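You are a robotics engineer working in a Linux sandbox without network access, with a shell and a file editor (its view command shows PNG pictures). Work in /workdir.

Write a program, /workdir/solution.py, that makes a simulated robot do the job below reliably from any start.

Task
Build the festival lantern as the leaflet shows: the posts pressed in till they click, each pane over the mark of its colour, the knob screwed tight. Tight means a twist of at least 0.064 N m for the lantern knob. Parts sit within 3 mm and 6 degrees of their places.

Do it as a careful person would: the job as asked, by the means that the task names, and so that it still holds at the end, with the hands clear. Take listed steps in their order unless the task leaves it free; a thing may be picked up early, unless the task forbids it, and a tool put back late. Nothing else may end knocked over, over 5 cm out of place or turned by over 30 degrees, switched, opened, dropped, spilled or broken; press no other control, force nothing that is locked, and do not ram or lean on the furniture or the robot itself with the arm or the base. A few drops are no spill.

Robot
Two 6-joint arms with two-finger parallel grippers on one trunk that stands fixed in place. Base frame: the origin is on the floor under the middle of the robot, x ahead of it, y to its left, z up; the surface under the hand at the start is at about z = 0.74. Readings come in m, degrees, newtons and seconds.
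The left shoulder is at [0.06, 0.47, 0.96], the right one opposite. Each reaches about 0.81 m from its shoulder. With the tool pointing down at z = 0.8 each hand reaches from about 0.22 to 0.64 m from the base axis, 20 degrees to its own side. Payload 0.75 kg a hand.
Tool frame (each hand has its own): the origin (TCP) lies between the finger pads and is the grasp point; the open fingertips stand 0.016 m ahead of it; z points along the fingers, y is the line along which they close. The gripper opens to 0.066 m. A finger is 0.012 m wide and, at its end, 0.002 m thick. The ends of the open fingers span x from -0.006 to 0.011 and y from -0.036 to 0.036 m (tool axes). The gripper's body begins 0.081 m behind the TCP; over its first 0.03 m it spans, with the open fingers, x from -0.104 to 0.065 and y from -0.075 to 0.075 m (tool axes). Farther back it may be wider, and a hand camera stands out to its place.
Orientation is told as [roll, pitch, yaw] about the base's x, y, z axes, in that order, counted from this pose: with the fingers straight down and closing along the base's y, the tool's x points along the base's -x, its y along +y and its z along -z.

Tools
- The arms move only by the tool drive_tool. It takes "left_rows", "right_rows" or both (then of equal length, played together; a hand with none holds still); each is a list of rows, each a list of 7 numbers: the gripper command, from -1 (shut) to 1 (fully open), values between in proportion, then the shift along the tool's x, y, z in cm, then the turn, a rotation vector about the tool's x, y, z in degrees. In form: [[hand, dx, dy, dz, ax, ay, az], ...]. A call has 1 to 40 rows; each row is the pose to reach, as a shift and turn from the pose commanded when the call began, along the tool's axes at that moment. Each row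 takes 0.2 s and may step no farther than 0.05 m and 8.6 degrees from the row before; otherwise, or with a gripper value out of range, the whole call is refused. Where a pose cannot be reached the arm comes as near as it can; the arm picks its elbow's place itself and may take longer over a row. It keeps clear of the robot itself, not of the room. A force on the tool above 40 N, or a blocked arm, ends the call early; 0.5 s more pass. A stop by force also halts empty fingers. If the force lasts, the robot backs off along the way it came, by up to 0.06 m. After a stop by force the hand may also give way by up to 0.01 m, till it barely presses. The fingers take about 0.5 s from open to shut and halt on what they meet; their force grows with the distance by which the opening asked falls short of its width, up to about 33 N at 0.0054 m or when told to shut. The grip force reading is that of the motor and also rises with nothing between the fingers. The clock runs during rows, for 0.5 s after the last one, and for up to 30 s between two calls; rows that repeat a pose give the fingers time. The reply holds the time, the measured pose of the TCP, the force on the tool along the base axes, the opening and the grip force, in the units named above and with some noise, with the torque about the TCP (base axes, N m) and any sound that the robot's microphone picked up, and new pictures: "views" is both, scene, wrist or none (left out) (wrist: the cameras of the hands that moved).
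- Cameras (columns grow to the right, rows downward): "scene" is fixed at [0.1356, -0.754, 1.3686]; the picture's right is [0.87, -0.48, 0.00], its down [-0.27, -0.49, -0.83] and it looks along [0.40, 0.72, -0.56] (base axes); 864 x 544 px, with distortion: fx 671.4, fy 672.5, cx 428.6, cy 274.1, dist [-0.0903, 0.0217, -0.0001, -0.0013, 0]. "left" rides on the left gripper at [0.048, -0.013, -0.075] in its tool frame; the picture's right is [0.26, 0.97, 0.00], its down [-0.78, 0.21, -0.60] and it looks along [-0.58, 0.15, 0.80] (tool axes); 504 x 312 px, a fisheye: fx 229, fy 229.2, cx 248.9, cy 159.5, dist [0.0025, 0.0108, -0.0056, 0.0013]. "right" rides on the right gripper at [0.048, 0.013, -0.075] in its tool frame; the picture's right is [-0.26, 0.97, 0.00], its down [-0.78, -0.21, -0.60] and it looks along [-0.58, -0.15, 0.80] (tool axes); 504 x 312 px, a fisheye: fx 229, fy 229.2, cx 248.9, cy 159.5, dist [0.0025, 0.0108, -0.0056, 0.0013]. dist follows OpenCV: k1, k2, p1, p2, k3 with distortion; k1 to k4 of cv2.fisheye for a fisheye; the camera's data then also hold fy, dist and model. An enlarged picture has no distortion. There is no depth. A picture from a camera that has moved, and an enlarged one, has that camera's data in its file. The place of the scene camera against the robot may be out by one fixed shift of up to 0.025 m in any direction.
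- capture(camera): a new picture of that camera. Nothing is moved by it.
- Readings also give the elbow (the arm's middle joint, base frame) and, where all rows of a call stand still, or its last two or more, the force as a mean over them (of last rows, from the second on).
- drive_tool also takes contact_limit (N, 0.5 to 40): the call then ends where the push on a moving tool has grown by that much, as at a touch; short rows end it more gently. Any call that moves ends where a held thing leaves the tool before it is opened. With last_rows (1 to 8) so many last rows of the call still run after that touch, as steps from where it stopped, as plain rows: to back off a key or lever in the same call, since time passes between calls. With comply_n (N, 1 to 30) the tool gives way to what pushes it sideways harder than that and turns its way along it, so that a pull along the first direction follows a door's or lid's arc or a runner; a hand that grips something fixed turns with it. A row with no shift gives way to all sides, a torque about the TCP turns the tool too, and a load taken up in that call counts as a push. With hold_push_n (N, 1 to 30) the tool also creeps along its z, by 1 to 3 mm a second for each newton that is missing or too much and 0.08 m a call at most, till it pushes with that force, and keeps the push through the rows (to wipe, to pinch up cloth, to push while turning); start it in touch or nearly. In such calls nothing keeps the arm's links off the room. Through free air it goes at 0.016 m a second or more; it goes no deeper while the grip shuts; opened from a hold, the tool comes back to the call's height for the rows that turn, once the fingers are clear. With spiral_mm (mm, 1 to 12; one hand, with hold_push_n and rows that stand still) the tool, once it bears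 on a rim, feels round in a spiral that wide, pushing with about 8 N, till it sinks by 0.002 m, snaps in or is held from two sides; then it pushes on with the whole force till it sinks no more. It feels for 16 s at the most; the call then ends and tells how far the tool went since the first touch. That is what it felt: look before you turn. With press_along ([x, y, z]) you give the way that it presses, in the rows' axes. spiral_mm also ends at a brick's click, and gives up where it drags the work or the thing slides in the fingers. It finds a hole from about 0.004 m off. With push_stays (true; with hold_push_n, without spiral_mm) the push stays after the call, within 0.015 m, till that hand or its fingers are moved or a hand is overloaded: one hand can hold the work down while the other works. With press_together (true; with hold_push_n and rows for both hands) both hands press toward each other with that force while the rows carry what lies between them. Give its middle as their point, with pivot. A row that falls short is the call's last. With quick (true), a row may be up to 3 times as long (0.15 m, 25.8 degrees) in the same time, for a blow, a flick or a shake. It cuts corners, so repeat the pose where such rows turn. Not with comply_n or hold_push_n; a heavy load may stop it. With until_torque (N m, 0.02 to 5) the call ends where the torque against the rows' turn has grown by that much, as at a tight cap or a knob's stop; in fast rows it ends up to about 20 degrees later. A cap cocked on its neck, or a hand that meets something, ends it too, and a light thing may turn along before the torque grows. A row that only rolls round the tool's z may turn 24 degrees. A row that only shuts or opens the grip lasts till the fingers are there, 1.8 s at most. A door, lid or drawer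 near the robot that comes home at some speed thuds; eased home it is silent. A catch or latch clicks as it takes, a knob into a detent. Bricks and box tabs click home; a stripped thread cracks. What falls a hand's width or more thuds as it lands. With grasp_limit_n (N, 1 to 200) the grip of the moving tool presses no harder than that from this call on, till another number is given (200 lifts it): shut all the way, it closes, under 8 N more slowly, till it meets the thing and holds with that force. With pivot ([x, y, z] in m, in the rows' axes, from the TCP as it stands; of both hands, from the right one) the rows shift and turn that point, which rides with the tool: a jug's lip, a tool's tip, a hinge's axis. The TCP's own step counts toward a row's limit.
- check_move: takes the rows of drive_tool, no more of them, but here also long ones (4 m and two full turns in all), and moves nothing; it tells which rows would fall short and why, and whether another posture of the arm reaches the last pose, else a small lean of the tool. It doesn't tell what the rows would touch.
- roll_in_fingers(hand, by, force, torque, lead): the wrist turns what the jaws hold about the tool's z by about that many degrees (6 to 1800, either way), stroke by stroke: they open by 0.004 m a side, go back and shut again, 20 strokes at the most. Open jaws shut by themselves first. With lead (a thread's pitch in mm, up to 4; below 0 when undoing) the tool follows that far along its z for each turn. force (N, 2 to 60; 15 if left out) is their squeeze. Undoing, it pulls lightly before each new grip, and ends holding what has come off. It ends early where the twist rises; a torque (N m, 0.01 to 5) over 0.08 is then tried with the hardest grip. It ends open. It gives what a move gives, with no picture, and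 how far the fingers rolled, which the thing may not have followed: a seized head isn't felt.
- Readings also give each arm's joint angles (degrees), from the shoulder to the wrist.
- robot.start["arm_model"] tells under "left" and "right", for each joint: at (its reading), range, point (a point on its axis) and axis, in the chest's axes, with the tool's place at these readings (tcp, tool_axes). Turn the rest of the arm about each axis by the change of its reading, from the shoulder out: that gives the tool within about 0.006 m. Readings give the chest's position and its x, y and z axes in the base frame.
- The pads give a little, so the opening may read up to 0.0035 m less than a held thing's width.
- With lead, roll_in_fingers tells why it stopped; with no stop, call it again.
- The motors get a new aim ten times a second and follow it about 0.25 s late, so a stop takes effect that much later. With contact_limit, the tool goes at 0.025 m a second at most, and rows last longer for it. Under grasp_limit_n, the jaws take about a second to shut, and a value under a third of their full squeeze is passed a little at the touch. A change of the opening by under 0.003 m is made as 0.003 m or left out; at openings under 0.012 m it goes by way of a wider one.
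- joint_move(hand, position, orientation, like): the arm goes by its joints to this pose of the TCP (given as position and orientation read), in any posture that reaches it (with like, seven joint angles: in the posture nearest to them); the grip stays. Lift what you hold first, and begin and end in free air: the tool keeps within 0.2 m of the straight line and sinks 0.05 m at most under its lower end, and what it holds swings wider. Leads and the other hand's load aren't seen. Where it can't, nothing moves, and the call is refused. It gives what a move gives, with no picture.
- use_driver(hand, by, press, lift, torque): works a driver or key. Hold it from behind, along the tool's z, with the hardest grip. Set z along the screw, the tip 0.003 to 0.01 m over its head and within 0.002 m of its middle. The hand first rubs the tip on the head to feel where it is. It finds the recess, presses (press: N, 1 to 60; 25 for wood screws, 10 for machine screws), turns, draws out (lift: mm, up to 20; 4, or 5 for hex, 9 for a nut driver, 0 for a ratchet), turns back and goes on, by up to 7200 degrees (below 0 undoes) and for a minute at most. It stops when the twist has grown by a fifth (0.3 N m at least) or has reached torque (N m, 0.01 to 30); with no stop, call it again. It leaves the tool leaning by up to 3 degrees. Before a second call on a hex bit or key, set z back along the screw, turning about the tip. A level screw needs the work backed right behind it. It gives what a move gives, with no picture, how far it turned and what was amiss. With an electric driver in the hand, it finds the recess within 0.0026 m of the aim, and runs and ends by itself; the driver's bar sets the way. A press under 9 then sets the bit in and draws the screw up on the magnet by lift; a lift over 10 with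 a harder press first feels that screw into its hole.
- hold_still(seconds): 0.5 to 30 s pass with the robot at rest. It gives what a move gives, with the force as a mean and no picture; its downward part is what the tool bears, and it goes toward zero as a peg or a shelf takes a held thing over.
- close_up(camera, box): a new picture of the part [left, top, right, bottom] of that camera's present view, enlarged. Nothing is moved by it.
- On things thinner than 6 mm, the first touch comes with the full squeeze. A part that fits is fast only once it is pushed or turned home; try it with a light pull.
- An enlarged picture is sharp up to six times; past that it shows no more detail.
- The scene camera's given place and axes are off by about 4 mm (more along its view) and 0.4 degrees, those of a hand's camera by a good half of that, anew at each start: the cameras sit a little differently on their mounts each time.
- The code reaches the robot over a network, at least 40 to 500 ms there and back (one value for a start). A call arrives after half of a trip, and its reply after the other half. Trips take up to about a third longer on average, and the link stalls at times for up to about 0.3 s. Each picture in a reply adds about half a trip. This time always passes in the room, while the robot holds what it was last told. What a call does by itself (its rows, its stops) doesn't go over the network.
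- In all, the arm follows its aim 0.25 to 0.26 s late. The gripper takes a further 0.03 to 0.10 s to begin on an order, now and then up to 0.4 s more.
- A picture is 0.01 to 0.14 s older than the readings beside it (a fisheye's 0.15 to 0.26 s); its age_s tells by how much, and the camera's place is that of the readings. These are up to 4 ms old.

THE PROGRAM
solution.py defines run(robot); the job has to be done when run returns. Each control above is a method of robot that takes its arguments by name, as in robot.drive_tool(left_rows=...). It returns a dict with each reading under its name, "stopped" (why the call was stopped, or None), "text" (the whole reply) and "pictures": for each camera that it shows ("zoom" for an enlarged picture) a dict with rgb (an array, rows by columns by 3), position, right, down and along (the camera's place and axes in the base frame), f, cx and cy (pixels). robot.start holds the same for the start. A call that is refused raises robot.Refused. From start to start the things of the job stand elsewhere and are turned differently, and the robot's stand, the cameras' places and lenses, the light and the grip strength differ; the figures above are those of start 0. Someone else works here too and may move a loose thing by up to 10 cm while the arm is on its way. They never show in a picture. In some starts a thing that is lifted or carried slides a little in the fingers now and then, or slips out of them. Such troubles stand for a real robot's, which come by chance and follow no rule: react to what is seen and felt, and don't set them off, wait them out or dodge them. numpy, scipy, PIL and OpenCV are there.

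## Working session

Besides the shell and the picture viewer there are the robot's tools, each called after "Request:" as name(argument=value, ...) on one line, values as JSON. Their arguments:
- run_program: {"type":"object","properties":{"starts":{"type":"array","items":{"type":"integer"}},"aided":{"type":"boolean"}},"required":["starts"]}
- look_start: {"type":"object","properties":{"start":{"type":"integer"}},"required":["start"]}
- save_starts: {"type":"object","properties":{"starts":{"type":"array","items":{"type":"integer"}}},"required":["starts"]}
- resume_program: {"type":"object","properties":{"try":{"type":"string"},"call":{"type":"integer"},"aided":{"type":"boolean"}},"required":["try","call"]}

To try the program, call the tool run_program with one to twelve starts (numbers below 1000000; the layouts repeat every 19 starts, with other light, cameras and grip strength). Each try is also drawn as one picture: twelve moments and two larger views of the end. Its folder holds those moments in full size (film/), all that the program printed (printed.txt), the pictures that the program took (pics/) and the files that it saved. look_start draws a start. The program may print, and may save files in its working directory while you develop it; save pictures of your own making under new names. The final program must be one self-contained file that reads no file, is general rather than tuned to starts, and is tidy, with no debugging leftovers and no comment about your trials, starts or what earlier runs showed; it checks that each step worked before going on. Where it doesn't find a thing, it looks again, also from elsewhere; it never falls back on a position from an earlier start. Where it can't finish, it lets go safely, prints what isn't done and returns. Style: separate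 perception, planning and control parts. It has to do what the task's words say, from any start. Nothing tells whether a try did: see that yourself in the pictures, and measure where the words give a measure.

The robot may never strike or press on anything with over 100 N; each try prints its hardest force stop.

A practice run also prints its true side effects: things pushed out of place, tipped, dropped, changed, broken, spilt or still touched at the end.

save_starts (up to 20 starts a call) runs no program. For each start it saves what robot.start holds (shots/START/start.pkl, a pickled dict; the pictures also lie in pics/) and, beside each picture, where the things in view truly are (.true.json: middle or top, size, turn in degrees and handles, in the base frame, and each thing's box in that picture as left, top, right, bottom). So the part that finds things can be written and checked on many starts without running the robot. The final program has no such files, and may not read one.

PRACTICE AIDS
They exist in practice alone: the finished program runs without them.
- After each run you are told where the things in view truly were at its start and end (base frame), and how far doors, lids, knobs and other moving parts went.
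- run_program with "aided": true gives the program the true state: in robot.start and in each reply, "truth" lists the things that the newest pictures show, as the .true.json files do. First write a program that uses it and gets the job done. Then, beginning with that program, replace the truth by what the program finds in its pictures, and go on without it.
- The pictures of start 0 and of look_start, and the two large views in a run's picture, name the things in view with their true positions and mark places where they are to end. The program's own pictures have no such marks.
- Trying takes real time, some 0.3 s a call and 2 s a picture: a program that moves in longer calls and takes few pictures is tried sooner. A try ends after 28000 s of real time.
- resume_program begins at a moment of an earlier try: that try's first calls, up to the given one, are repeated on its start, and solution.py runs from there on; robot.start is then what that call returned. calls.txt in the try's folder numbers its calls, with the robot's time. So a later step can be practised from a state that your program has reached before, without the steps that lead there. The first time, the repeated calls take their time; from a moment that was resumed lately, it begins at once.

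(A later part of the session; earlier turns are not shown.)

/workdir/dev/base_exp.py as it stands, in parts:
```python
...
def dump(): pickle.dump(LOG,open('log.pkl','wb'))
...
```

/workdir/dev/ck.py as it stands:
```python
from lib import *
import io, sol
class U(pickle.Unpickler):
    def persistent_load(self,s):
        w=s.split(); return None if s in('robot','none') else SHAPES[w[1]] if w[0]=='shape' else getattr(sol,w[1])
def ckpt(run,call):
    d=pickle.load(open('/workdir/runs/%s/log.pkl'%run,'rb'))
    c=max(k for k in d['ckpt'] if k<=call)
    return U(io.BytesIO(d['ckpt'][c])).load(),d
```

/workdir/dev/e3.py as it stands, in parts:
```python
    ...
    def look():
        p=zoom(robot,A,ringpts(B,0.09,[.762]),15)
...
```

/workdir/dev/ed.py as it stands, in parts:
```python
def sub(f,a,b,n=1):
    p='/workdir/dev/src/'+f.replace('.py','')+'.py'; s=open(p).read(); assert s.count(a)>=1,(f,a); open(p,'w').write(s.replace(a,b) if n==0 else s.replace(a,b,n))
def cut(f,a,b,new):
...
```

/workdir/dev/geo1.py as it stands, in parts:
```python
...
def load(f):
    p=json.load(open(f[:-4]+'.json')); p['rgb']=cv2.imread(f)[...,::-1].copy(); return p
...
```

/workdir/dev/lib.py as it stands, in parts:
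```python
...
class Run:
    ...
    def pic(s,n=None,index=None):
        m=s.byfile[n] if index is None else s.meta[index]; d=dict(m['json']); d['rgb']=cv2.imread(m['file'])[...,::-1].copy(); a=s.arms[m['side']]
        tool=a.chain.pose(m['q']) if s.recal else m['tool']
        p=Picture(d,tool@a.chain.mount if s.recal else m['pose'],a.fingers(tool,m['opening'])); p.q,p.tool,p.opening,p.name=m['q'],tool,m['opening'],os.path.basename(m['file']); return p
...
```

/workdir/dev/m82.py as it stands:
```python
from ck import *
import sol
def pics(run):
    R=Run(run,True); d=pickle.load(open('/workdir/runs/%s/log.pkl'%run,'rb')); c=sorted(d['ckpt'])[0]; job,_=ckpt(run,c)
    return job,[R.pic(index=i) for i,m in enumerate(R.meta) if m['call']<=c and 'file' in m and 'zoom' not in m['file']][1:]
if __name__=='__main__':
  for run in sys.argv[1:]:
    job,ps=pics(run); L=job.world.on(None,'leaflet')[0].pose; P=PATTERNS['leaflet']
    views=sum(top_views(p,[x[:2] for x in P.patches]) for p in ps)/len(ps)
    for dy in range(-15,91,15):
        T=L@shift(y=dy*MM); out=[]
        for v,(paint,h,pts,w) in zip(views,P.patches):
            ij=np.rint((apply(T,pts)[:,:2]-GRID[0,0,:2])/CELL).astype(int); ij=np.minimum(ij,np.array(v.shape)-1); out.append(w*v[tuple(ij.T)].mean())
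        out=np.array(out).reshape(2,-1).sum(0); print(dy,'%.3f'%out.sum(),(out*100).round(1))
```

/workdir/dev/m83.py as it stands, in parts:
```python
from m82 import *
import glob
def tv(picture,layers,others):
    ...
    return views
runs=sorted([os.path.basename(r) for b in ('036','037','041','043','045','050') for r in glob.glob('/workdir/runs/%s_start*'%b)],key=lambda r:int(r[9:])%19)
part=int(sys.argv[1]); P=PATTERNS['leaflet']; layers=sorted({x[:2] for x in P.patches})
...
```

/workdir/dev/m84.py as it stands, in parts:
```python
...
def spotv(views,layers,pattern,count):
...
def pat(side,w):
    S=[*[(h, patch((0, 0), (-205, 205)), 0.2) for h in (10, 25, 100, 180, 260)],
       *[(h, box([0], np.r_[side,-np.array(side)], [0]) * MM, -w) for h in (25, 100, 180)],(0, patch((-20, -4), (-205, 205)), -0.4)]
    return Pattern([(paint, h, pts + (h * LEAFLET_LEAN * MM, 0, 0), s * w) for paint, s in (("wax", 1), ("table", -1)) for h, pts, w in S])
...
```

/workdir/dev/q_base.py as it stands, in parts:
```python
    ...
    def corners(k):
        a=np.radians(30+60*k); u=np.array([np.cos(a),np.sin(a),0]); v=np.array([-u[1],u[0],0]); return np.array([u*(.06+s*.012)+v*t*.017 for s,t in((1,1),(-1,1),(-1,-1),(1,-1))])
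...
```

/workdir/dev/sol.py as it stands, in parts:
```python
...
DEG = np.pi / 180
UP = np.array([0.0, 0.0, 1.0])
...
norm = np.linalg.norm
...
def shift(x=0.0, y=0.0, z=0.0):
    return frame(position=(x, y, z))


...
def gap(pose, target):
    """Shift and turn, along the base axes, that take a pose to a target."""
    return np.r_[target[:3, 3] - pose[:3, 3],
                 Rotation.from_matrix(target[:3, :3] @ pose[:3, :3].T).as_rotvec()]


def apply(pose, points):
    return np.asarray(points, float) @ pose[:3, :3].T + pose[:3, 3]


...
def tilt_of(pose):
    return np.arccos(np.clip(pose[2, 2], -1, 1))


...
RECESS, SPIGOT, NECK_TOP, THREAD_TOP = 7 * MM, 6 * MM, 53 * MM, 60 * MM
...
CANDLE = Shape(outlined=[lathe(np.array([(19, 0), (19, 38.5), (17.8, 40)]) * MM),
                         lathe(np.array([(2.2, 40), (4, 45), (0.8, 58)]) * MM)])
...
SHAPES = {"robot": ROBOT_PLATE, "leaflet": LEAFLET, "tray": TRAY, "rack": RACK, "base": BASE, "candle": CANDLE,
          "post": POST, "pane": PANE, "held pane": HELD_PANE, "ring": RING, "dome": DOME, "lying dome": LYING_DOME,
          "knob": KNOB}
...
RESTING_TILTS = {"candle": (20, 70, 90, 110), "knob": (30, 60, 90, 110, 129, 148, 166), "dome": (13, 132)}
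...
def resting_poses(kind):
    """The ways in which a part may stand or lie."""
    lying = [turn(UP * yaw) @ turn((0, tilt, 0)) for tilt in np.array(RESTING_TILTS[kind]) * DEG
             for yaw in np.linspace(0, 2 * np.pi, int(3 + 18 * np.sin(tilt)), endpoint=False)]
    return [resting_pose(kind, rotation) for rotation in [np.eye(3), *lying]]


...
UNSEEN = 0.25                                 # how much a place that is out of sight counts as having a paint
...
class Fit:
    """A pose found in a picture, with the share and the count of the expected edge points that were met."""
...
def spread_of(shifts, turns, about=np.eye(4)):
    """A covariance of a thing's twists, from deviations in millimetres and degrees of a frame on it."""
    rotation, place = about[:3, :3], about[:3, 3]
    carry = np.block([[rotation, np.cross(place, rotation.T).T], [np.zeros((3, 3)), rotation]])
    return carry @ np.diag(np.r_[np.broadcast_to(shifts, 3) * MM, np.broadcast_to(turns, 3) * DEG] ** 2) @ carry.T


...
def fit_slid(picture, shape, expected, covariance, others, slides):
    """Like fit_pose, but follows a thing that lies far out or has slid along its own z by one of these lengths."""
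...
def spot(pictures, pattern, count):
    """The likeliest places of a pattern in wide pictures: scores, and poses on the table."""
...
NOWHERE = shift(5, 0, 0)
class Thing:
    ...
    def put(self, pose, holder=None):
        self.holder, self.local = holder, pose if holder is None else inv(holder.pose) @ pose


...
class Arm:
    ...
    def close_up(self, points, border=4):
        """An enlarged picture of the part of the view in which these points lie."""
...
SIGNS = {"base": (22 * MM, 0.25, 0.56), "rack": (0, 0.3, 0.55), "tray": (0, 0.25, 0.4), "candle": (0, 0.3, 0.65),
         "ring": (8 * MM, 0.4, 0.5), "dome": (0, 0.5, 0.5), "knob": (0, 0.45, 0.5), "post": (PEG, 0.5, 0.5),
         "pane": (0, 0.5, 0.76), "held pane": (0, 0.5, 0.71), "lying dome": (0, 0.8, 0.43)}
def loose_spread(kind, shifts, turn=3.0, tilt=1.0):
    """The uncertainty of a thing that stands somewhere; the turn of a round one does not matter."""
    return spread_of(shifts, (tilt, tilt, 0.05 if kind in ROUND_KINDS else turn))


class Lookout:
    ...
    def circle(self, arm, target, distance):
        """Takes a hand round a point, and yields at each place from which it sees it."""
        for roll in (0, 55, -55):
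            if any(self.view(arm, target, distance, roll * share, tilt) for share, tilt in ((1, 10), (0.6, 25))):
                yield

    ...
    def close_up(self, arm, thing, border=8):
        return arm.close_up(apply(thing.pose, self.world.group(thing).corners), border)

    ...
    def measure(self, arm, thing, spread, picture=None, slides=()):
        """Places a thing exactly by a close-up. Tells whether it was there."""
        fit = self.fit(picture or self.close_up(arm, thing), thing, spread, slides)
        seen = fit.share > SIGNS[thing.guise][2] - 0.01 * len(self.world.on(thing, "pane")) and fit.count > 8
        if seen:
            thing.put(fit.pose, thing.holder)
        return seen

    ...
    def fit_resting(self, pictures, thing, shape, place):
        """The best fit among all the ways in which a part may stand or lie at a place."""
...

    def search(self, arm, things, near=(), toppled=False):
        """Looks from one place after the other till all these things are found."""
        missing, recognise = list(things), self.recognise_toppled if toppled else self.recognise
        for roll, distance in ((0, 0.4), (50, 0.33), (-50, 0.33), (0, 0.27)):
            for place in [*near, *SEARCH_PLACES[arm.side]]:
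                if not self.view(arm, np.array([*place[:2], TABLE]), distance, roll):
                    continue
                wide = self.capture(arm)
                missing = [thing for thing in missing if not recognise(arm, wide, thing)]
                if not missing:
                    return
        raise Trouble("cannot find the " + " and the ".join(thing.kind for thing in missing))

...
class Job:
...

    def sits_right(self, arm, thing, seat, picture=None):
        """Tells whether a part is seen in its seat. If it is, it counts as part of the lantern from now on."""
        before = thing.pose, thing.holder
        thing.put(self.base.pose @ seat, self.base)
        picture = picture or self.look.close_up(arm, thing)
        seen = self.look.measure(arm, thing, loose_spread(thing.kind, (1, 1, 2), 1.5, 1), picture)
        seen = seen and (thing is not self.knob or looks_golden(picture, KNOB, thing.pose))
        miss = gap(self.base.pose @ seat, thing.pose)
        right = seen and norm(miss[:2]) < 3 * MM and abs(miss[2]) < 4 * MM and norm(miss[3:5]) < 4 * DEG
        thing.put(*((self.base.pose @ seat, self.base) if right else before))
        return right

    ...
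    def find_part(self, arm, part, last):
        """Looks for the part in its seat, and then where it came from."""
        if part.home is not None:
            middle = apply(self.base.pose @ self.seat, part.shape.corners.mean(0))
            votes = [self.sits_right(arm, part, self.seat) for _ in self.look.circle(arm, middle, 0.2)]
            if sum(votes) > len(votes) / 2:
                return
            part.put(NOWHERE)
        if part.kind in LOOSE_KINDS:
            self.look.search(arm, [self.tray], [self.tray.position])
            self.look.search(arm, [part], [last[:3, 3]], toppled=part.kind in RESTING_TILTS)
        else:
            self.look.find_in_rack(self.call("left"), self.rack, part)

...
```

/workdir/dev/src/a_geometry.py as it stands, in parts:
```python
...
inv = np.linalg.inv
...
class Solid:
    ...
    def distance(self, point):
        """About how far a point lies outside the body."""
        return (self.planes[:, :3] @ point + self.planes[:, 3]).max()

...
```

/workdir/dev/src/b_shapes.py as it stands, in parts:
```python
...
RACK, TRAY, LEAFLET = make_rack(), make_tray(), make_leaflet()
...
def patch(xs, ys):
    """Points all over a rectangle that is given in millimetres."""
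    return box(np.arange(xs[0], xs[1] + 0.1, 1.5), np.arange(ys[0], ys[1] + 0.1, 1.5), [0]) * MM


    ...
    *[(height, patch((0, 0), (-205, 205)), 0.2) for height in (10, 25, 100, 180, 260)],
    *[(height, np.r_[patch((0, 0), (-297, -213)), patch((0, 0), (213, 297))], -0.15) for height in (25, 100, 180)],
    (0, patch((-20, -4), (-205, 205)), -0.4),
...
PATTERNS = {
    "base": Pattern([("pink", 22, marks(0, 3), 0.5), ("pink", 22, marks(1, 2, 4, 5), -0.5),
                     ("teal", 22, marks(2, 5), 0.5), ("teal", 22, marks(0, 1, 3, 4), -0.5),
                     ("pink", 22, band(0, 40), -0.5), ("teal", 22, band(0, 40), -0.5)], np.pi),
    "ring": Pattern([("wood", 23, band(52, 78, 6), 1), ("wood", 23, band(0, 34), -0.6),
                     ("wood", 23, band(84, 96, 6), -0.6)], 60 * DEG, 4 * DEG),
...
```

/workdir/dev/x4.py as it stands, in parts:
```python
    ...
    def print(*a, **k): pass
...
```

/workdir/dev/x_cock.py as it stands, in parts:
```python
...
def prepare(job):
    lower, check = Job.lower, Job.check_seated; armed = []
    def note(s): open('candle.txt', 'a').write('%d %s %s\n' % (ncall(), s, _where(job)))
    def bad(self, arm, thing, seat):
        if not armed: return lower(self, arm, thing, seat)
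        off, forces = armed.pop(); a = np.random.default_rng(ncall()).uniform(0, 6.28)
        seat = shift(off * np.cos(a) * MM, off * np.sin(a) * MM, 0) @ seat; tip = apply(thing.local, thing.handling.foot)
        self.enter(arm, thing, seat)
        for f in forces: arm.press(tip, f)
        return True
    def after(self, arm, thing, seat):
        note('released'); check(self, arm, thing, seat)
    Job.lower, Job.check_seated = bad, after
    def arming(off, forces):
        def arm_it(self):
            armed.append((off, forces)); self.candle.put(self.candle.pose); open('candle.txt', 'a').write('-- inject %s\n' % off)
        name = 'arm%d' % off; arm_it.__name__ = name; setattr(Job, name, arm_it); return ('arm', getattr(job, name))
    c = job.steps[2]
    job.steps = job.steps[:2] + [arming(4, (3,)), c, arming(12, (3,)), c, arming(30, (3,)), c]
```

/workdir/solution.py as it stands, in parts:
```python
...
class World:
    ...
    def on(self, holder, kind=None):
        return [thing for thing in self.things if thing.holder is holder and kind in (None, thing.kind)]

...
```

```bash
cd /workdir; cp dev/final_049.py solution.py; for d in runs/054_*; do echo $d; cut -c1-42 $d/candle.txt | tr '\n' '|'; echo; done; cd dev; python3 - <<'E'
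from ck import *
for s in (345,360,344,350):
    run='054_start%d'%s; d=pickle.load(open('/workdir/runs/%s/log.pkl'%run,'rb')); job,_=ckpt(run,sorted(d['ckpt'])[0]); print(s%19,job.world.on(None,'leaflet')[0].position*1e3)
E
grep -B12 -A6 "robot's body" ../runs/054_start350/trace.txt | cut -c1-170 | grep -v "fit#" | head -24; grep -A14 "> check_seated" ../runs/054_start350/trace.txt | cut -c1-150 | head -8; grep -A18 "> find_part" ../runs/054_start350/trace.txt | cut -c1-150 | head -18;  sed -n 62,98p src/f_arm.py
```

```text
runs/054_start344
-- inject 4|89 released [4, -1, 3] tilt 11 base [0.317|220 released [0, 0, 0] tilt 0 base [0.317,|-- inject 12|249 released [4, -1, 3] tilt 9 base [0.316|375 released [-1, -1, 0] tilt 1 base [0.31|-- inject 30|402 released [-27, 11, 8] tilt 0 base [0.3|457 released [1, 0, 1] tilt 1 base [0.314,|
runs/054_start345
-- inject 4|106 released [-3, -1, 3] tilt 10 base [0.3|
runs/054_start350
-- inject 4|92 released [1, -3, 2] tilt 7 base [0.293,|
runs/054_start360
-- inject 4|93 released [-4, -2, 2] tilt 9 base [0.285|145 released [1, 0, 0] tilt 0 base [0.284,|-- inject 12|170 released [2, -1, 5] tilt 22 base [0.28|246 released [0, 0, 0] tilt 0 base [0.284,|-- inject 30|278 released [31, -4, 8] tilt 0 base [0.28|357 released [0, 0, 0] tilt 0 base [0.284,|
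 240   415    go [  79.5 -586.9  935. ] [ -97.  -42.  150.   11.   76. -118.]
 242   416     ! drive_tool  {'right hand out of reach, approached as far as the arm can': "row 3 (row 3: the arm would meet the robot's body; short by 0.004 m and 2.0 de
 242   416     RAISE Upset row 3 (row 3: the arm would meet the robot's body; short by 0.004 m and 2.0 degrees)
 242   416 Traceback (most recent call last):
  File "solution.py", line 2664, in _work2
    try: _work(self)
         ~~~~~^^^^^^
  File "solution.py", line 2501, in work
    self.take_stock()
--
    ~~~~~~~^^^^^^^^
  File "solution.py", line 2617, in g
    try: r = f(self, *a, **k)
             ~^^^^^^^^^^^^^^^
  File "solution.py", line 1770, in go
    arm.travel(path)
    ~~~~~~~~~~^^^^^^
  File "solution.py", line 1544, in travel
    self.drive([q - self.lag.mean(0) for q in path])
    ~~~~~~~~~~^^^^^^^^^^^^^^^^^^^^^^^^^^^^^^^^^^^^^^
  File "solution.py", line 1528, in drive
    raise Upset(stopped)
<run_path>.Upset: row 3 (row 3: the arm would meet the robot's body; short by 0.004 m and 2.0 degrees)

  94   184    > check_seated right candle
  95   184     fit#51 base pic 95 share 0.91 n 207 [ 0.5  0.4 -0.   0.1  0.  -0.1] at [289.1  27.7 763.8]
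  95   184     > sits_right right candle
  95   184      fit#52 candle pic 95 share 0.57 n 39 [-1.  -1.3 -1.1  1.  -0.9 -0. ] at [288.1  26.4 755.7]
  95   184     < sits_right False
  95   184     RAISE Upset the candle does not sit right
  95   184 > take_stock
  96   187  creep 4 miss [-0.3 -0.8 -0.6 -0.1 -0.1 -0. ] F [ 0.3  0.6 -1.8] op 62.3
  98   191  > find_part right candle
  99   194   go [268.8 -18.3 904.6] [64. 26. 85.  2. 59. -0.]
  99   194   > sits_right right candle
 100   194    fit#54 candle pic 100 share 0.58 n 36 [ 1.5 -0.4 -0.1  1.2  1.7 -0. ] at [291.8  27.2 756.4]
 100   194   < sits_right False
 101   197   go [313.  -14.6 904.5] [ 57.  34.  72.  12.  70. -66.]
 101   197   > sits_right right candle
 102   197    fit#55 candle pic 102 share 0.59 n 36 [-0.8 -0.7 -0.8  0.5  0.3 -0. ] at [289.6  26.8 755.7]
 102   197   < sits_right False
 103   203   go [241.4  17.9 904.1] [72. 34. 72. -7. 70. 66.]
 103   203   > sits_right right candle
 104   203    fit#56 candle pic 104 share 0.93 n 59 [ 0.5  0.1  3.3  5.8  1.2 -0. ] at [290.8  27.6 759.7]
 104   203   < sits_right False
 104   203   > search right
 105   206    go [ 326.4 -255.7 1038.7] [38. -3. 97.  2. 86. -0.]
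 106   206    > recognise right tray
 106   206     fit#57 tray pic 106 share 0.66 n 80 [-1.6 -5.2 -1.1  0.1  0.6  0.8] at [ 412.4 -176.2  738.9]
 106   206     fit#58 tray pic 106 share 0.57 n 65 [-0.9 -1.4  0.   0.  -0.   0.3] at [ 392.1 -172.4  740. ]
        self.aim, self.anchored = self.q - self.lag.mean(0), False

    def play(self, rows, aim, **options):
        """Sends rows that end at these commanded joint angles. Returns why the arm was stopped, or None."""
        rows = [[self.grip, *map(float, row)] for row in rows]
        reply = self.robot.drive_tool(**{f"{self.side}_rows": rows}, **options)
        self.absorb(reply)
        self.aim = aim
        stopped = reply["stopped"] or next((text for name, text in reply.items() if "out of reach" in name), None)
        if stopped:
            self.cast_off()
        return stopped

    def drive(self, aims):
        """Goes through commanded joint angles, one row for each or more."""
        steps, last = [], self.aim
        for aim in aims:
            move = gap(self.chain.read_pose(last), self.chain.read_pose(aim))
            count = int(np.ceil(max(norm(move[:3]) / 0.045, norm(move[3:]) / (7.8 * DEG), 1)))
            steps += [last + (aim - last) * (i + 1) / count for i in range(count)]
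            last = aim
        while steps:
            origin = inv(self.chain.read_pose(self.aim))
            moves = (untwist(origin @ self.chain.read_pose(aim)) for aim in steps[:40])
            rows = [np.r_[move[:3] * 100, move[3:] / DEG]
                    for move in itertools.takewhile(lambda move: norm(move[3:]) < 165 * DEG, moves)]
            stopped = self.play(rows, steps[len(rows) - 1])
            if stopped:
                raise Upset(stopped)
            steps = steps[len(rows):]

    @property
    def rolled(self):
        """The commanded angle of the last joint, counted about the tool's z."""
        return self.chain.roll_sense * self.aim[ROLL]

    def roll(self, angle, step, **options):Traceback (most recent call last):
  File "<stdin>", line 3, in <module>
  File "/workdir/dev/ck.py", line 9, in ckpt
    return U(io.BytesIO(d['ckpt'][c])).load(),d
           ~~~~~~~~~~~~~~~~~~~~~~~~~~~~~~~~^^
AttributeError: 'Job' object has no attribute 'arm4'
```

```bash
cd /workdir/dev; grep -n "^def resting_poses" -B16 -A12 src/*.py | cut -d- -f3- | cut -c1-130; cat > m87.py <<'E'
from ck import *
import sol,re
for n in (4,12,30): setattr(sol.Job,'arm%d'%n,lambda s:0)
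for s in (345,360,344,350):
    run='054_start%d'%s; R=Run(run); d=pickle.load(open('/workdir/runs/%s/log.pkl'%run,'rb')); job,_=ckpt(run,sorted(d['ckpt'])[1]); print(s%19,'leaflet',job.world.on(None,'leaflet')[0].position*1e3)
    for l in open('../runs/%s/trace.txt'%run):
        if 'RAISE' in l and 'sit right' in l:
            c=int(l.split()[0]); ms=[i for i,m in enumerate(R.meta) if m['call']>c][1:4]; ps=[R.pic(index=i) for i in ms]
            B=[f for f in R.fits if f['call']<R.meta[ms[0]]['call'] and f['members'][0][0]=='base'][-1]['pose']; job.base.put(B); out=[]
            for tilts in ((20,70,90,110),(10,20,70,90,110)):
                sol.RESTING_TILTS['candle']=tilts
                if hasattr(sol.resting_poses,'cache_clear'): sol.resting_poses.cache_clear()
                f=job.look.fit_resting(ps,job.candle,CANDLE,B@shift(z=-RECESS))
                out.append('%.2f n%.0f %s tilt %.0f'%(f.share,f.count,((apply(f.pose,UP*.029)-B[:3,3])*1e3-(0,0,21)).round(),tilt_of(f.pose)/DEG))
            print('  ',c,' | '.join(out))
E
python3 m87.py
```

```text
          "post": POST, "pane": PANE, "held pane": HELD_PANE, "ring": RING, "dome": DOME, "lying dome": LYING_DOME,
          "knob": KNOB}
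ROUND_KINDS = ("candle", "dome", "knob")
LOOSE_KINDS = (*ROUND_KINDS, "ring")
# The parts that may topple: the heights of their middle and of the waist by which they are then taken,
# and the tilts at which they come to rest, on flat ground or against a rim.
MIDDLES = {"candle": 21 * MM, "knob": 8 * MM, "dome": 15 * MM}
WAISTS = {**MIDDLES, "dome": 47 * MM}
RESTING_TILTS = {"candle": (20, 70, 90, 110), "knob": (30, 60, 90, 110, 129, 148, 166), "dome": (13, 132)}


def resting_pose(kind, rotation):
    """The pose of a part that is turned like this and touches the ground, with its middle over the origin."""
    return frame(rotation, (*(-MIDDLES[kind] * rotation[:2, 2]), -(SHAPES[kind].corners @ rotation[2]).min()))


src/b_shapes.py:237:def resting_poses(kind):
    """The ways in which a part may stand or lie."""
    lying = [turn(UP * yaw) @ turn((0, tilt, 0)) for tilt in np.array(RESTING_TILTS[kind]) * DEG
             for yaw in np.linspace(0, 2 * np.pi, int(3 + 18 * np.sin(tilt)), endpoint=False)]
    return [resting_pose(kind, rotation) for rotation in [np.eye(3), *lying]]


class Pattern:
    """The paints by which a thing is first made out in a wide picture.

    A patch holds a paint, a height over the table, points about the thing's middle and a weight,
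    which is negative where the paint should not be. period is the turn after which it looks the same.
    """
3 leaflet [621.  -3. 740.]
   109 0.93 n53 [-4. -2.  4.] tilt 11 | 0.94 n55 [-4. -2.  4.] tilt 11
18 leaflet [ 573. -174.  740.]
   96 0.92 n53 [-4. -2.  4.] tilt 10 | 0.94 n55 [-3. -2.  4.] tilt 9
   173 0.91 n67 [ 2. -1.  6.] tilt 22 | 0.91 n67 [ 2. -1.  6.] tilt 22
   281 0.32 n23 [ 6. -1.  6.] tilt 19 | 0.32 n23 [ 6. -1.  6.] tilt 19
2 leaflet [573. -63. 740.]
   92 0.92 n57 [ 4. -1.  4.] tilt 10 | 0.93 n56 [ 4. -1.  4.] tilt 10
   252 0.92 n55 [ 4. -1.  5.] tilt 9 | 0.93 n57 [ 4. -1.  5.] tilt 9
   405 0.32 n21 [-4.  7.  6.] tilt 21 | 0.32 n21 [-4.  7.  6.] tilt 21
8 leaflet [624. 114. 740.]
   95 0.91 n54 [ 1. -3.  4.] tilt 7 | 0.93 n55 [ 1. -3.  3.] tilt 8
```

```bash
cd /workdir/dev; sed -i "s/('036','037','041','043','045','050')/('034','036','037','041','043','045','046','048','050','054')/; s/^import glob/import glob, sol\nfor n in (4,12,30): setattr(sol.Job,'arm%d'%n,lambda s:0)/" m83.py; export OMP_NUM_THREADS=1; (timeout 250 python3 m83.py 0 &  timeout 250 python3 m83.py 1; wait) | grep -c skip; cat > m88.py <<'E'
from m84 import *
TRUE={0:12,1:78,2:-61,3:-3,4:27,5:-73,6:-177,7:2,8:113,9:-50,10:55,11:-158,12:-75,13:-8,14:-50,15:67,16:-109,17:-12,18:-120}
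PS={'250':pat(np.arange(213,250,3),.15),'270':pat(np.arange(213,270,3),.15),'297':P2}; res={}
for f in sorted(glob.glob('../tmp/lv_*'))[int(sys.argv[1])::2]:
    try: d=pickle.load(open(f,'rb'))
    except Exception: continue
    s,n=d['o']['plain']; s=s.astype('f4'); lay=int(f[-7:-4])%19; c=[p for k,p in d['things'] if k=='candle'][0][:3,3]
    for an,v in (('old',(s+UNSEEN*(d['n']-n))/d['n']),('new',np.where(n>0,s/np.maximum(n,1),UNSEEN))):
        for pn,P in PS.items():
            fs=[x for x in spotv(v.astype('f4'),d['layers'],P,12) if LEAFLET.hull.distance(apply(inv(x[1]),c))>.015]; e=[abs(T[1,3]*1e3-TRUE[lay]) for _,T in fs]
            good=max([x[0] for x,k in zip(fs,e) if k<15]+[0]); bad=max([x[0] for x,k in zip(fs,e) if k>25]+[0])
            res.setdefault((an,pn),[]).append((round(float(100*(good-bad)/max(good,bad)),1),lay))
pickle.dump(res,open('/tmp/r%s.pkl'%sys.argv[1],'wb'))
E
(timeout 320 python3 m88.py 0 & timeout 320 python3 m88.py 1; wait); python3 -c "
import pickle
a,b=[pickle.load(open('/tmp/r%d.pkl'%i,'rb')) for i in (0,1)]
for k in a: print(k,len(a[k]+b[k]),sorted(a[k]+b[k])[:9])"
```

```text
9
('old', '250') 64 [(-0.1, 1), (1.4, 1), (2.2, 7), (3.2, 7), (3.4, 1), (3.6, 5), (3.7, 10), (3.9, 5), (4.0, 5)]
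('old', '270') 64 [(3.0, 17), (4.1, 1), (4.7, 1), (5.7, 3), (6.3, 1), (6.4, 5), (6.8, 5), (6.8, 5), (7.1, 17)]
('old', '297') 64 [(1.3, 18), (2.0, 18), (4.5, 5), (4.5, 18), (4.8, 18), (5.8, 5), (6.1, 17), (6.4, 1), (6.6, 17)]
('new', '250') 64 [(0.6, 5), (2.1, 1), (2.1, 1), (2.9, 5), (3.2, 5), (3.3, 1), (3.6, 5), (4.4, 14), (4.6, 14)]
('new', '270') 64 [(2.4, 3), (5.0, 1), (5.2, 5), (5.3, 1), (5.8, 1), (6.4, 11), (7.0, 5), (7.0, 14), (7.1, 5)]
('new', '297') 64 [(3.1, 3), (3.2, 18), (4.4, 5), (4.7, 4), (4.7, 4), (4.7, 18), (4.8, 4), (5.5, 11), (5.6, 16)]
```

```bash
cd /workdir; ls tmp/lv_054* ; python3 - <<'E'
def sub(f,a,b,n=1):
    f='dev/src/'+f; s=open(f).read(); assert s.count(a)==n,(a,s.count(a)); open(f,'w').write(s.replace(a,b))
sub('b_shapes.py','(-297, -213)), patch((0, 0), (213, 297))','(-270, -213)), patch((0, 0), (213, 270))')
sub('h_job.py','''            middle = apply(self.base.pose @ self.seat, part.shape.corners.mean(0))
            votes = [self.sits_right(arm, part, self.seat) for _ in self.look.circle(arm, middle, 0.2)]
            if sum(votes) > len(votes) / 2:
                return
            part.put(NOWHERE)
''','''            corners = apply(self.base.pose @ self.seat, part.shape.corners)
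            pictures = [arm.close_up(corners, 8) for _ in self.look.circle(arm, corners.mean(0), 0.2)]
            if sum(self.sits_right(arm, part, self.seat, picture) for picture in pictures) > len(pictures) / 2:
                return
            part.put(NOWHERE)
            if part is self.candle and self.look.recognise_cocked(pictures, part, self.base.pose @ self.seat):
                return
''')
sub('h_job.py','''    def sits_right(self, arm, thing, seat, picture=None):''','''    def sits_right(self, arm, thing, seat, picture):''')
sub('h_job.py','''        picture = picture or self.look.close_up(arm, thing)
        seen = self.look.measure(arm, thing, loose_spread(thing.kind, (1, 1, 2)''','''        seen = self.look.measure(arm, thing, loose_spread(thing.kind, (1, 1, 2)''')
sub('g_look.py','''    def search(self, arm, things''','''    def recognise_cocked(self, pictures, thing, seat):
        """Looks in close-ups of a seat for a part that stands askew there. Tells whether it was found."""
        fit = self.fit_resting(pictures, thing, thing.shape, seat) if pictures else Fit(seat)
        found = fit.share > SIGNS[thing.kind][2] + 0.05
        if found:
            thing.put(fit.pose)
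        return found

    def search(self, arm, things''')
E
grep -n "sits_right(" dev/src/*.py | cut -c1-150; sed -i 's/\[arming(4, (3,)), c, arming(12, (3,)), c, arming(30, (3,)), c\]/[arming(4, (3,)), c, arming(5, (3,)), c, arming(12, (3,)), c]/' dev/x_cock.py; dev/build.sh x_cock.py; awk 'length>120' dev/sol.py; cd dev; cat > m89.py <<'E'
from m82 import *
import sol
for n in (4,12,30): setattr(sol.Job,'arm%d'%n,lambda s:0)
for run in ('054_start360','054_start345'):
    job,ps=pics(run); t=time.time()
    print(run,['%.3f %.0f %s'%(s,T[1,3]*1e3,'ok' if LEAFLET.hull.distance(apply(inv(T),job.candle.position))>.015 else '-') for s,T in spot(ps,PATTERNS['leaflet'],8)])
E
python3 m89.py
```

```text
tmp/lv_054_start344.pkl
tmp/lv_054_start345.pkl
tmp/lv_054_start350.pkl
tmp/lv_054_start360.pkl
dev/src/h_job.py:299:    def sits_right(self, arm, thing, seat, picture):
dev/src/h_job.py:311:        if not self.sits_right(arm, thing, seat, self.find_lantern(arm)):
dev/src/h_job.py:511:            if sum(self.sits_right(arm, part, self.seat, picture) for picture in pictures) > len(pictures) / 2:
2715 ../solution.py
054_start360 ['0.572 -213 -', '0.567 -117 ok', '0.559 -192 -', '0.549 -234 -', '0.529 -255 -', '0.529 -138 ok', '0.515 -171 ok', '0.502 -96 ok']
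054_start345 ['0.552 -72 -', '0.542 -6 ok', '0.525 -51 -', '0.520 -93 -', '0.511 -27 ok', '0.510 15 ok', '0.471 -114 -', '0.460 36 ok']
```

```bash
cd /workdir; python3 - <<'E'
import glob,re,collections,numpy as np
H=collections.Counter(); B=[]
for f in glob.glob('runs/0[345]*/trace.txt'):
    last=None
    for l in open(f):
        m=re.search(r' go \[(.*?)\] \[(.*?)\]',l)
        if m:
            p=np.array(m[1].split(),float); q=np.array(m[2].split(),float); r=np.hypot(p[0]-60,abs(p[1])-470); last=(round(r),q.tolist())
            if q[2]>115: H[(int(q[2]//5*5),int(r//40*40))]+=1
        if 'RAISE' in l and "robot's" in l: B.append((f[5:17],last))
print(sorted(H.items())); print(B)
E
```

```text
[((115, 200), 217), ((115, 240), 11), ((115, 280), 32), ((115, 320), 122), ((115, 360), 59), ((115, 440), 16), ((120, 160), 27), ((120, 200), 24), ((120, 280), 48), ((120, 320), 144), ((120, 360), 64), ((120, 400), 12), ((120, 440), 6), ((125, 120), 32), ((125, 160), 47), ((125, 240), 5), ((125, 280), 113), ((125, 320), 41), ((125, 360), 7), ((125, 400), 33), ((130, 120), 1), ((130, 200), 42), ((130, 240), 46), ((130, 280), 61), ((130, 320), 7), ((135, 160), 5), ((135, 200), 28), ((135, 240), 74), ((135, 280), 23), ((135, 320), 80), ((135, 360), 32), ((140, 120), 8), ((140, 160), 8), ((140, 200), 18), ((140, 240), 29), ((140, 280), 6), ((140, 320), 15), ((145, 160), 12), ((145, 200), 18), ((145, 240), 7), ((145, 280), 6), ((150, 80), 3), ((150, 120), 5), ((150, 160), 5), ((150, 200), 12)]
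[('054_start350', (119, [-97.0, -42.0, 150.0, 11.0, 76.0, -118.0]))]
```

Request:
run_program(starts=[345,350,360,343], aided=true)

```text
start 345: the program ran to its end; ended at 577 s after 313 calls; force stops 0; side effects: none; picture: runs/055_start345/film.png
truly, at the start (base frame, m): lantern base middle [0.363, 0.005, 0.751], turned 29.0 degrees; electric candle middle [0.669, -0.266, 0.769], turned 64.0 degrees; pink lantern pane middle [0.458, 0.331, 0.796], turned -94.0 degrees; orange lantern pane middle [0.321, 0.34, 0.796], turned -94.0 degrees; teal lantern pane middle [0.504, 0.328, 0.796], turned -94.0 degrees; pink lantern pane middle [0.55, 0.326, 0.796], turned -94.0 degrees; orange lantern pane middle [0.413, 0.334, 0.796], turned -94.0 degrees; teal lantern pane middle [0.367, 0.337, 0.796], turned -94.0 degrees; lantern crown ring middle [0.362, -0.29, 0.757], turned -90.0 degrees; lantern dome middle [0.498, -0.29, 0.776], turned -90.0 degrees; lantern post middle [0.313, 0.22, 0.81], turned -94.0 degrees; lantern post middle [0.359, 0.217, 0.81], turned -94.0 degrees; lantern post middle [0.405, 0.214, 0.81], turned -94.0 degrees; lantern post middle [0.451, 0.211, 0.81], turned -94.0 degrees; lantern post middle [0.497, 0.209, 0.81], turned -94.0 degrees; lantern post middle [0.543, 0.206, 0.81], turned -94.0 degrees
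truly, at the end (base frame, m): lantern base middle [0.323, -0.022, 0.751], turned 27.0 degrees; electric candle middle [0.323, -0.022, 0.783], turned 89.0 degrees; pink lantern pane middle [0.458, 0.331, 0.796], turned -94.0 degrees; orange lantern pane middle [0.321, 0.34, 0.796], turned -94.0 degrees; teal lantern pane middle [0.504, 0.328, 0.796], turned -94.0 degrees; pink lantern pane middle [0.55, 0.326, 0.796], turned -94.0 degrees; orange lantern pane middle [0.413, 0.334, 0.796], turned -94.0 degrees; teal lantern pane middle [0.367, 0.337, 0.796], turned -94.0 degrees; lantern crown ring middle [0.362, -0.29, 0.757], turned -90.0 degrees; lantern dome middle [0.498, -0.29, 0.776], turned -90.0 degrees; lantern post middle [0.313, 0.22, 0.81], turned -94.0 degrees; lantern post middle [0.359, 0.217, 0.81], turned -94.0 degrees; lantern post middle [0.405, 0.214, 0.81], turned -94.0 degrees; lantern post middle [0.451, 0.211, 0.81], turned -94.0 degrees; lantern post middle [0.497, 0.209, 0.81], turned -94.0 degrees; lantern post middle [0.543, 0.206, 0.81], turned -94.0 degrees
Setback at the candle: the candle does not sit right. Trying again.
Setback at the candle: the candle does not sit right. Trying again.
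Setback at the candle: the candle does not sit right. Trying again.
The lantern is built and its knob is tight.
left to do 0 ['123:the candle does not sit right', '191:the candle does not sit right', '261:the candle does not sit right']
real 628 s pics 88 cpu 66

start 350: the program ran to its end; ended at 469 s after 276 calls; force stops 0; side effects: none; picture: runs/055_start350/film.png
truly, at the start (base frame, m): lantern base middle [0.404, 0.092, 0.751], turned 29.0 degrees; electric candle middle [0.666, -0.153, 0.769], turned -180.0 degrees; pink lantern pane middle [0.45, 0.416, 0.796], turned -89.0 degrees; orange lantern pane middle [0.312, 0.414, 0.796], turned -89.0 degrees; teal lantern pane middle [0.496, 0.417, 0.796], turned -89.0 degrees; pink lantern pane middle [0.542, 0.418, 0.796], turned -89.0 degrees; orange lantern pane middle [0.404, 0.416, 0.796], turned -89.0 degrees; teal lantern pane middle [0.358, 0.415, 0.796], turned -89.0 degrees; lantern crown ring middle [0.362, -0.19, 0.757], turned -90.0 degrees; lantern dome middle [0.376, -0.371, 0.772], turned -40.0 degrees; lantern post middle [0.314, 0.294, 0.81], turned -89.0 degrees; lantern post middle [0.36, 0.295, 0.81], turned -89.0 degrees; lantern post middle [0.406, 0.296, 0.81], turned -89.0 degrees; lantern post middle [0.452, 0.297, 0.81], turned -89.0 degrees; lantern post middle [0.498, 0.297, 0.81], turned -89.0 degrees; lantern post middle [0.544, 0.298, 0.81], turned -89.0 degrees
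truly, at the end (base frame, m): lantern base middle [0.289, 0.019, 0.751], turned 28.0 degrees; electric candle middle [0.288, 0.018, 0.783], turned -121.0 degrees; pink lantern pane middle [0.45, 0.416, 0.796], turned -89.0 degrees; orange lantern pane middle [0.312, 0.414, 0.796], turned -89.0 degrees; teal lantern pane middle [0.496, 0.417, 0.796], turned -89.0 degrees; pink lantern pane middle [0.542, 0.418, 0.796], turned -89.0 degrees; orange lantern pane middle [0.404, 0.416, 0.796], turned -89.0 degrees; teal lantern pane middle [0.358, 0.415, 0.796], turned -89.0 degrees; lantern crown ring middle [0.362, -0.19, 0.757], turned -90.0 degrees; lantern dome middle [0.376, -0.371, 0.772], turned -40.0 degrees; lantern post middle [0.314, 0.294, 0.81], turned -89.0 degrees; lantern post middle [0.36, 0.295, 0.81], turned -89.0 degrees; lantern post middle [0.406, 0.296, 0.81], turned -89.0 degrees; lantern post middle [0.452, 0.297, 0.81], turned -89.0 degrees; lantern post middle [0.498, 0.297, 0.81], turned -89.0 degrees; lantern post middle [0.544, 0.298, 0.81], turned -89.0 degrees
Setback at the candle: the candle does not sit right. Trying again.
Setback at the candle: the candle does not sit right. Trying again.
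Setback at the candle: the candle does not sit right. Trying again.
The lantern is built and its knob is tight.
left to do 0 ['94:the candle does not sit right', '162:the candle does not sit right', '231:the candle does not sit right']
real 544 s pics 77 cpu 56

start 360: the program ran to its end; ended at 430 s after 229 calls; force stops 0; side effects: none; picture: runs/055_start360/film.png
truly, at the start (base frame, m): lantern base middle [0.366, -0.164, 0.751], turned -58.0 degrees; electric candle middle [0.58, -0.4, 0.769], turned 96.0 degrees; pink lantern pane middle [0.388, 0.165, 0.796], turned -90.0 degrees; orange lantern pane middle [0.25, 0.165, 0.796], turned -90.0 degrees; teal lantern pane middle [0.434, 0.165, 0.796], turned -90.0 degrees; pink lantern pane middle [0.48, 0.165, 0.796], turned -90.0 degrees; orange lantern pane middle [0.342, 0.165, 0.796], turned -90.0 degrees; teal lantern pane middle [0.296, 0.165, 0.796], turned -90.0 degrees; lantern crown ring middle [0.312, -0.44, 0.757], turned -90.0 degrees; lantern dome middle [0.448, -0.44, 0.776], turned -90.0 degrees; lantern post middle [0.25, 0.045, 0.81], turned -90.0 degrees; lantern post middle [0.296, 0.045, 0.81], turned -90.0 degrees; lantern post middle [0.342, 0.045, 0.81], turned -90.0 degrees; lantern post middle [0.388, 0.045, 0.81], turned -90.0 degrees; lantern post middle [0.434, 0.045, 0.81], turned -90.0 degrees; lantern post middle [0.48, 0.045, 0.81], turned -90.0 degrees
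truly, at the end (base frame, m): lantern base middle [0.287, -0.09, 0.751], turned -127.0 degrees; electric candle middle [0.287, -0.09, 0.783], turned 151.0 degrees; pink lantern pane middle [0.388, 0.165, 0.796], turned -90.0 degrees; orange lantern pane middle [0.25, 0.165, 0.796], turned -90.0 degrees; teal lantern pane middle [0.434, 0.165, 0.796], turned -90.0 degrees; pink lantern pane middle [0.48, 0.165, 0.796], turned -90.0 degrees; orange lantern pane middle [0.342, 0.165, 0.796], turned -90.0 degrees; teal lantern pane middle [0.296, 0.165, 0.796], turned -90.0 degrees; lantern crown ring middle [0.312, -0.44, 0.757], turned -90.0 degrees; lantern dome middle [0.448, -0.44, 0.776], turned -90.0 degrees; lantern post middle [0.25, 0.045, 0.81], turned -90.0 degrees; lantern post middle [0.296, 0.045, 0.81], turned -90.0 degrees; lantern post middle [0.342, 0.045, 0.81], turned -90.0 degrees; lantern post middle [0.388, 0.045, 0.81], turned -90.0 degrees; lantern post middle [0.434, 0.045, 0.81], turned -90.0 degrees; lantern post middle [0.48, 0.045, 0.81], turned -90.0 degrees
Setback at the candle: the candle does not sit right. Trying again.
Setback at the candle: the candle does not sit right. Trying again.
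The lantern is built and its knob is tight.
left to do 0 ['91:the candle does not sit right', '190:the candle does not sit right']
real 495 s pics 70 cpu 47

start 343: the program ran to its end; ended at 400 s after 248 calls; force stops 0; side effects: none; picture: runs/055_start343/film.png
truly, at the start (base frame, m): lantern base middle [0.367, 0.059, 0.751], turned 34.0 degrees; electric candle middle [0.48, -0.152, 0.773], turned 18.0 degrees; pink lantern pane middle [0.398, 0.374, 0.796], turned -84.0 degrees; orange lantern pane middle [0.261, 0.36, 0.796], turned -84.0 degrees; teal lantern pane middle [0.444, 0.378, 0.796], turned -84.0 degrees; pink lantern pane middle [0.49, 0.383, 0.796], turned -84.0 degrees; orange lantern pane middle [0.352, 0.369, 0.796], turned -84.0 degrees; teal lantern pane middle [0.307, 0.364, 0.796], turned -84.0 degrees; lantern crown ring middle [0.312, -0.24, 0.757], turned -90.0 degrees; lantern dome middle [0.457, -0.282, 0.777], turned 27.0 degrees; lantern post middle [0.273, 0.241, 0.81], turned -84.0 degrees; lantern post middle [0.318, 0.245, 0.81], turned -84.0 degrees; lantern post middle [0.364, 0.25, 0.81], turned -84.0 degrees; lantern post middle [0.41, 0.254, 0.81], turned -84.0 degrees; lantern post middle [0.456, 0.259, 0.81], turned -84.0 degrees; lantern post middle [0.501, 0.263, 0.81], turned -84.0 degrees
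truly, at the end (base frame, m): lantern base middle [0.275, -0.339, 0.768], turned -1.0 degrees; electric candle middle [0.3, -0.023, 0.769], turned 94.0 degrees; pink lantern pane middle [0.398, 0.374, 0.796], turned -84.0 degrees; orange lantern pane middle [0.261, 0.36, 0.796], turned -84.0 degrees; teal lantern pane middle [0.444, 0.378, 0.796], turned -84.0 degrees; pink lantern pane middle [0.49, 0.383, 0.796], turned -84.0 degrees; orange lantern pane middle [0.352, 0.369, 0.796], turned -84.0 degrees; teal lantern pane middle [0.307, 0.364, 0.796], turned -84.0 degrees; lantern crown ring middle [0.334, -0.223, 0.757], turned -85.0 degrees; lantern dome middle [0.457, -0.282, 0.777], turned 27.0 degrees; lantern post middle [0.273, 0.241, 0.81], turned -84.0 degrees; lantern post middle [0.318, 0.245, 0.81], turned -84.0 degrees; lantern post middle [0.364, 0.25, 0.81], turned -84.0 degrees; lantern post middle [0.41, 0.254, 0.81], turned -84.0 degrees; lantern post middle [0.456, 0.259, 0.81], turned -84.0 degrees; lantern post middle [0.501, 0.263, 0.81], turned -84.0 degrees
Setback at the candle: the candle is not where it was. Trying again.
Setback at the candle: the candle does not sit right. Trying again.
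Setback at the candle: the lantern is not where it was. Trying again.
Stopped at the candle: cannot find the base.
Not done: the candle, arm, the candle
left to do 3 ['81:the candle is not where it was', '122:the candle does not sit right', '174:the lantern is not where it was', '229:cannot find the base']
real 510 s pics 92 cpu 68
```

```bash
cd /workdir; cp dev/final_049.py solution.py; cut -c1-70 runs/055_start343/candle.txt; awk '$1>=150 && $1<=176' runs/055_start343/trace.txt | grep -v "creep\|settle\|sink\|press click" | cut -c1-110 | sed 's/  */ /g' | tr '\n' '|'; echo; python3 - <<'E'
import glob,re
out=[]
for f in sorted(glob.glob('runs/0[345]*/trace.txt')):
    if f[5:8] in('050','054','055'): continue
    L=open(f).read().split('\n'); hs=[]
    for i,l in enumerate(L):
        if '> is_down right candle' in l:
            j=i+1
            while '< is_down' not in L[j] and 'RAISE' not in L[j]: j+=1
            hs.append(L[j-1].split()[-1])
    if hs: out.append((f[14:17],hs))
print(len(out),' '.join('%s:%s'%(s,','.join(h)) for s,h in out if len(h)>1 or float(h[0])>1.6))
E
for d in runs/055_*; do cut -c1-32 $d/candle.txt | tr '\n' '|'; echo; done; grep "bear_down" runs/050_start340/trace.txt | cut -c1-100
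```

```text
-- inject 4
119 released [0, -6, 3] tilt 11 base [0.305, -0.011, 0.751]/0
159 released [0, 0, 0] tilt 0 base [0.305, -0.013, 0.751]/0
-- inject 5
 151 249 bear_down 3 at [304. -11.2 797.6] F [-0.4 -1. 4.1] op 36.4| 152 250 > is_down right candle 0.0030| 152 250 height 1.1| 152 250 height 1.1| 152 250 < is_down True| 153 251 bear_down 9 at [304.1 -11.2 797.6] F [1.7 3.6 9.1] op 36.4| 155 254 bear_down 16 at [303.9 -11.4 797.6] F [ 3.5 4.2 12.4] op 36.4| 156 255 < lower True| 158 257 move_fingers op 62.3 f 0| 161 259 > check_seated right candle| 162 259 fit#651 base pic 162 share 0.97 n 259 [ 0.2 0.6 0.3 0. 0. -0. ] at [304.5 -10.5 761.2]| 162 259 > sits_right right candle| 162 259 fit#652 candle pic 162 share 0.86 n 55 [-0.1 -0.1 0.8 0. -0.1 -0. ] at [304.3 -10.6 755. ]| 162 259 < sits_right True| 162 259 CKPT the candle| 162 259 CKPT arm| 162 259 > set_candle| 162 259 > mount right candle| 162 259 > take right candle| 162 259 > approach right candle 0.0620 0.0470| 163 260 go [305. -8.8 852.1] [62. 32. 88. -1. 47. -5.]| 164 260 fit#653 candle pic 164 share 0.89 n 57 [ 0.5 0.2 0.9 0.6 -0.6 -0. ] at [304.9 -10.3 755.1]| 166 264 > close_in right| 168 267 > pick_up right candle 0.0250| 169 269 move_fingers op 36.4 f 32| 171 272 > put_in right candle| 171 272 > line_up right candle| 172 272 fit#654 candle pic 172 share 0.80 n 61 [ 1.5 0.2 -1. 0.5 -1.4 0.8] at [304.5 -13.6 778.9]| 173 273 go [302.7 -12. 829.1] [62. 34. 87. 0. 47. -5.]| 174 273 fit#655 base pic 174 share 0.10 n 18 [ 2.3 0.3 0.1 -0. -0. -0.8] at [306.7 -10.1 761.3]| 174 273 RAISE Upset the lantern is not where it was| 174 273 > take_stock| 176 276 go [258.1 -95.2 944.7] [ 62. 9. 101. -2. 62. -1.]|
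91 164:2.1 166:5.6,1.3 169:1.7 166:2.1 224:2.1 228:3.1,1.1 229:2.7
-- inject 4|119 released [0, -6, 3] tilt 11 |159 released [0, 0, 0] tilt 0 ba|-- inject 5|
-- inject 4|120 released [-3, -3, 3] tilt 9 |161 released [0, -1, 0] tilt 1 b|-- inject 5|188 released [-3, 4, 3] tilt 11 |230 released [0, 0, 0] tilt 0 ba|-- inject 12|258 released [14, 3, 8] tilt 0 b|310 released [0, 0, 0] tilt 0 ba|
-- inject 4|91 released [-2, 3, 4] tilt 7 ba|134 released [-1, -1, 0] tilt 0 |-- inject 5|159 released [0, -3, 2] tilt 6 b|200 released [-1, -1, 0] tilt 0 |-- inject 12|228 released [-1, 0, 5] tilt 25 |273 released [-1, -1, 0] tilt 0 |
-- inject 4|88 released [-3, -2, 3] tilt 10 |132 released [0, 0, 0] tilt 0 ba|-- inject 5|157 released [3, 1, 2] tilt 7 ba|-- inject 12|187 released [1, 1, 5] tilt 21 b|226 released [0, 0, 0] tilt 0 ba|
  88   159      bear_down 3 at [313.5 -23.  803.7] F [-5.9 -9.8 12.1] op 36.4
  92   162      bear_down 9 at [312.5 -25.  802.7] F [0.1 0.6 2. ] op 36.4
  96   165      bear_down 16 at [310.3 -29.  798.3] F [1.  3.7 5.2] op 36.4
 100   169      bear_down 24 at [309.7 -29.4 797.6] F [ 3.6  4.9 16.8] op 36.4
```

```bash
cd /workdir/dev; cat > m90.py <<'E'
from ck import *
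import sol,glob
for n in (4,5,12,30): setattr(sol.Job,'arm%d'%n,lambda s:0)
rows={'ok':[],'bad':[]}
for path in sorted(glob.glob('../runs/045_*')+glob.glob('../runs/043_*')+glob.glob('../runs/05[045]_*')):
    run=os.path.basename(path); R=Run(run); tl={}
    if run[:3] in('054','055'):
        for l in open(path+'/candle.txt'):
            if 'tilt' in l: tl[int(l.split()[0])+3]=int(l.split('tilt')[1].split()[0])
    L=open(path+'/trace.txt').read().split('\n')
    for i,l in enumerate(L):
        if '> check_seated right candle' in l and 'fit#' in L[i+3]:
            F=R.fits[int(L[i+3].split('fit#')[1].split()[0])]; p=R.pic(index=F['index'][0]); oth=[(SHAPES[k],T) for k,T in F['others']]; t=tl.get(F['call'],0); o=[t]
            for fit in (Fit(F['pose'],F['share']),fit_slid(p,CANDLE,F['expected'],spread_of((1,1,2),(3,3,.05)),oth,()),fit_slid(p,CANDLE,F['expected'],spread_of((1,1,2),(5,5,.05)),oth,())):
                o+=[fit.share,norm(gap(F['expected'],fit.pose)[3:5])/DEG]
            rows['bad' if t>3 else 'ok'].append(o)
ok=np.array([r for r in rows['ok'] if r[1]>.6]); print(len(ok),'min',ok.min(0),'max',ok.max(0)); print(np.array(sorted(rows['bad']))[:10])
E
python3 m90.py
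```

```text
41 min [0.   0.79 0.05 0.82 0.09 0.81 0.05] max [1.   0.92 0.68 0.94 1.94 0.94 2.44]
[[ 6.    0.59  0.62  0.9   5.44  0.9   5.64]
 [ 7.    0.57  1.29  0.86  6.85  0.89  8.62]
 [ 7.    0.7   1.13  0.9   5.08  0.88  4.67]
 [ 7.    0.75  2.5   0.87  4.85  0.88  5.36]
 [ 9.    0.54  1.97  0.92  7.83  0.92  8.27]
 [ 9.    0.54  1.56  0.9   9.2   0.88  8.86]
 [ 9.    0.59  2.37  0.91  8.24  0.92  8.37]
 [10.    0.52  2.17  0.88 10.09  0.87 10.  ]
 [10.    0.61  0.79  0.92  9.44  0.94  9.88]
 [11.    0.55  2.63  0.87  9.8   0.85  9.15]]
```

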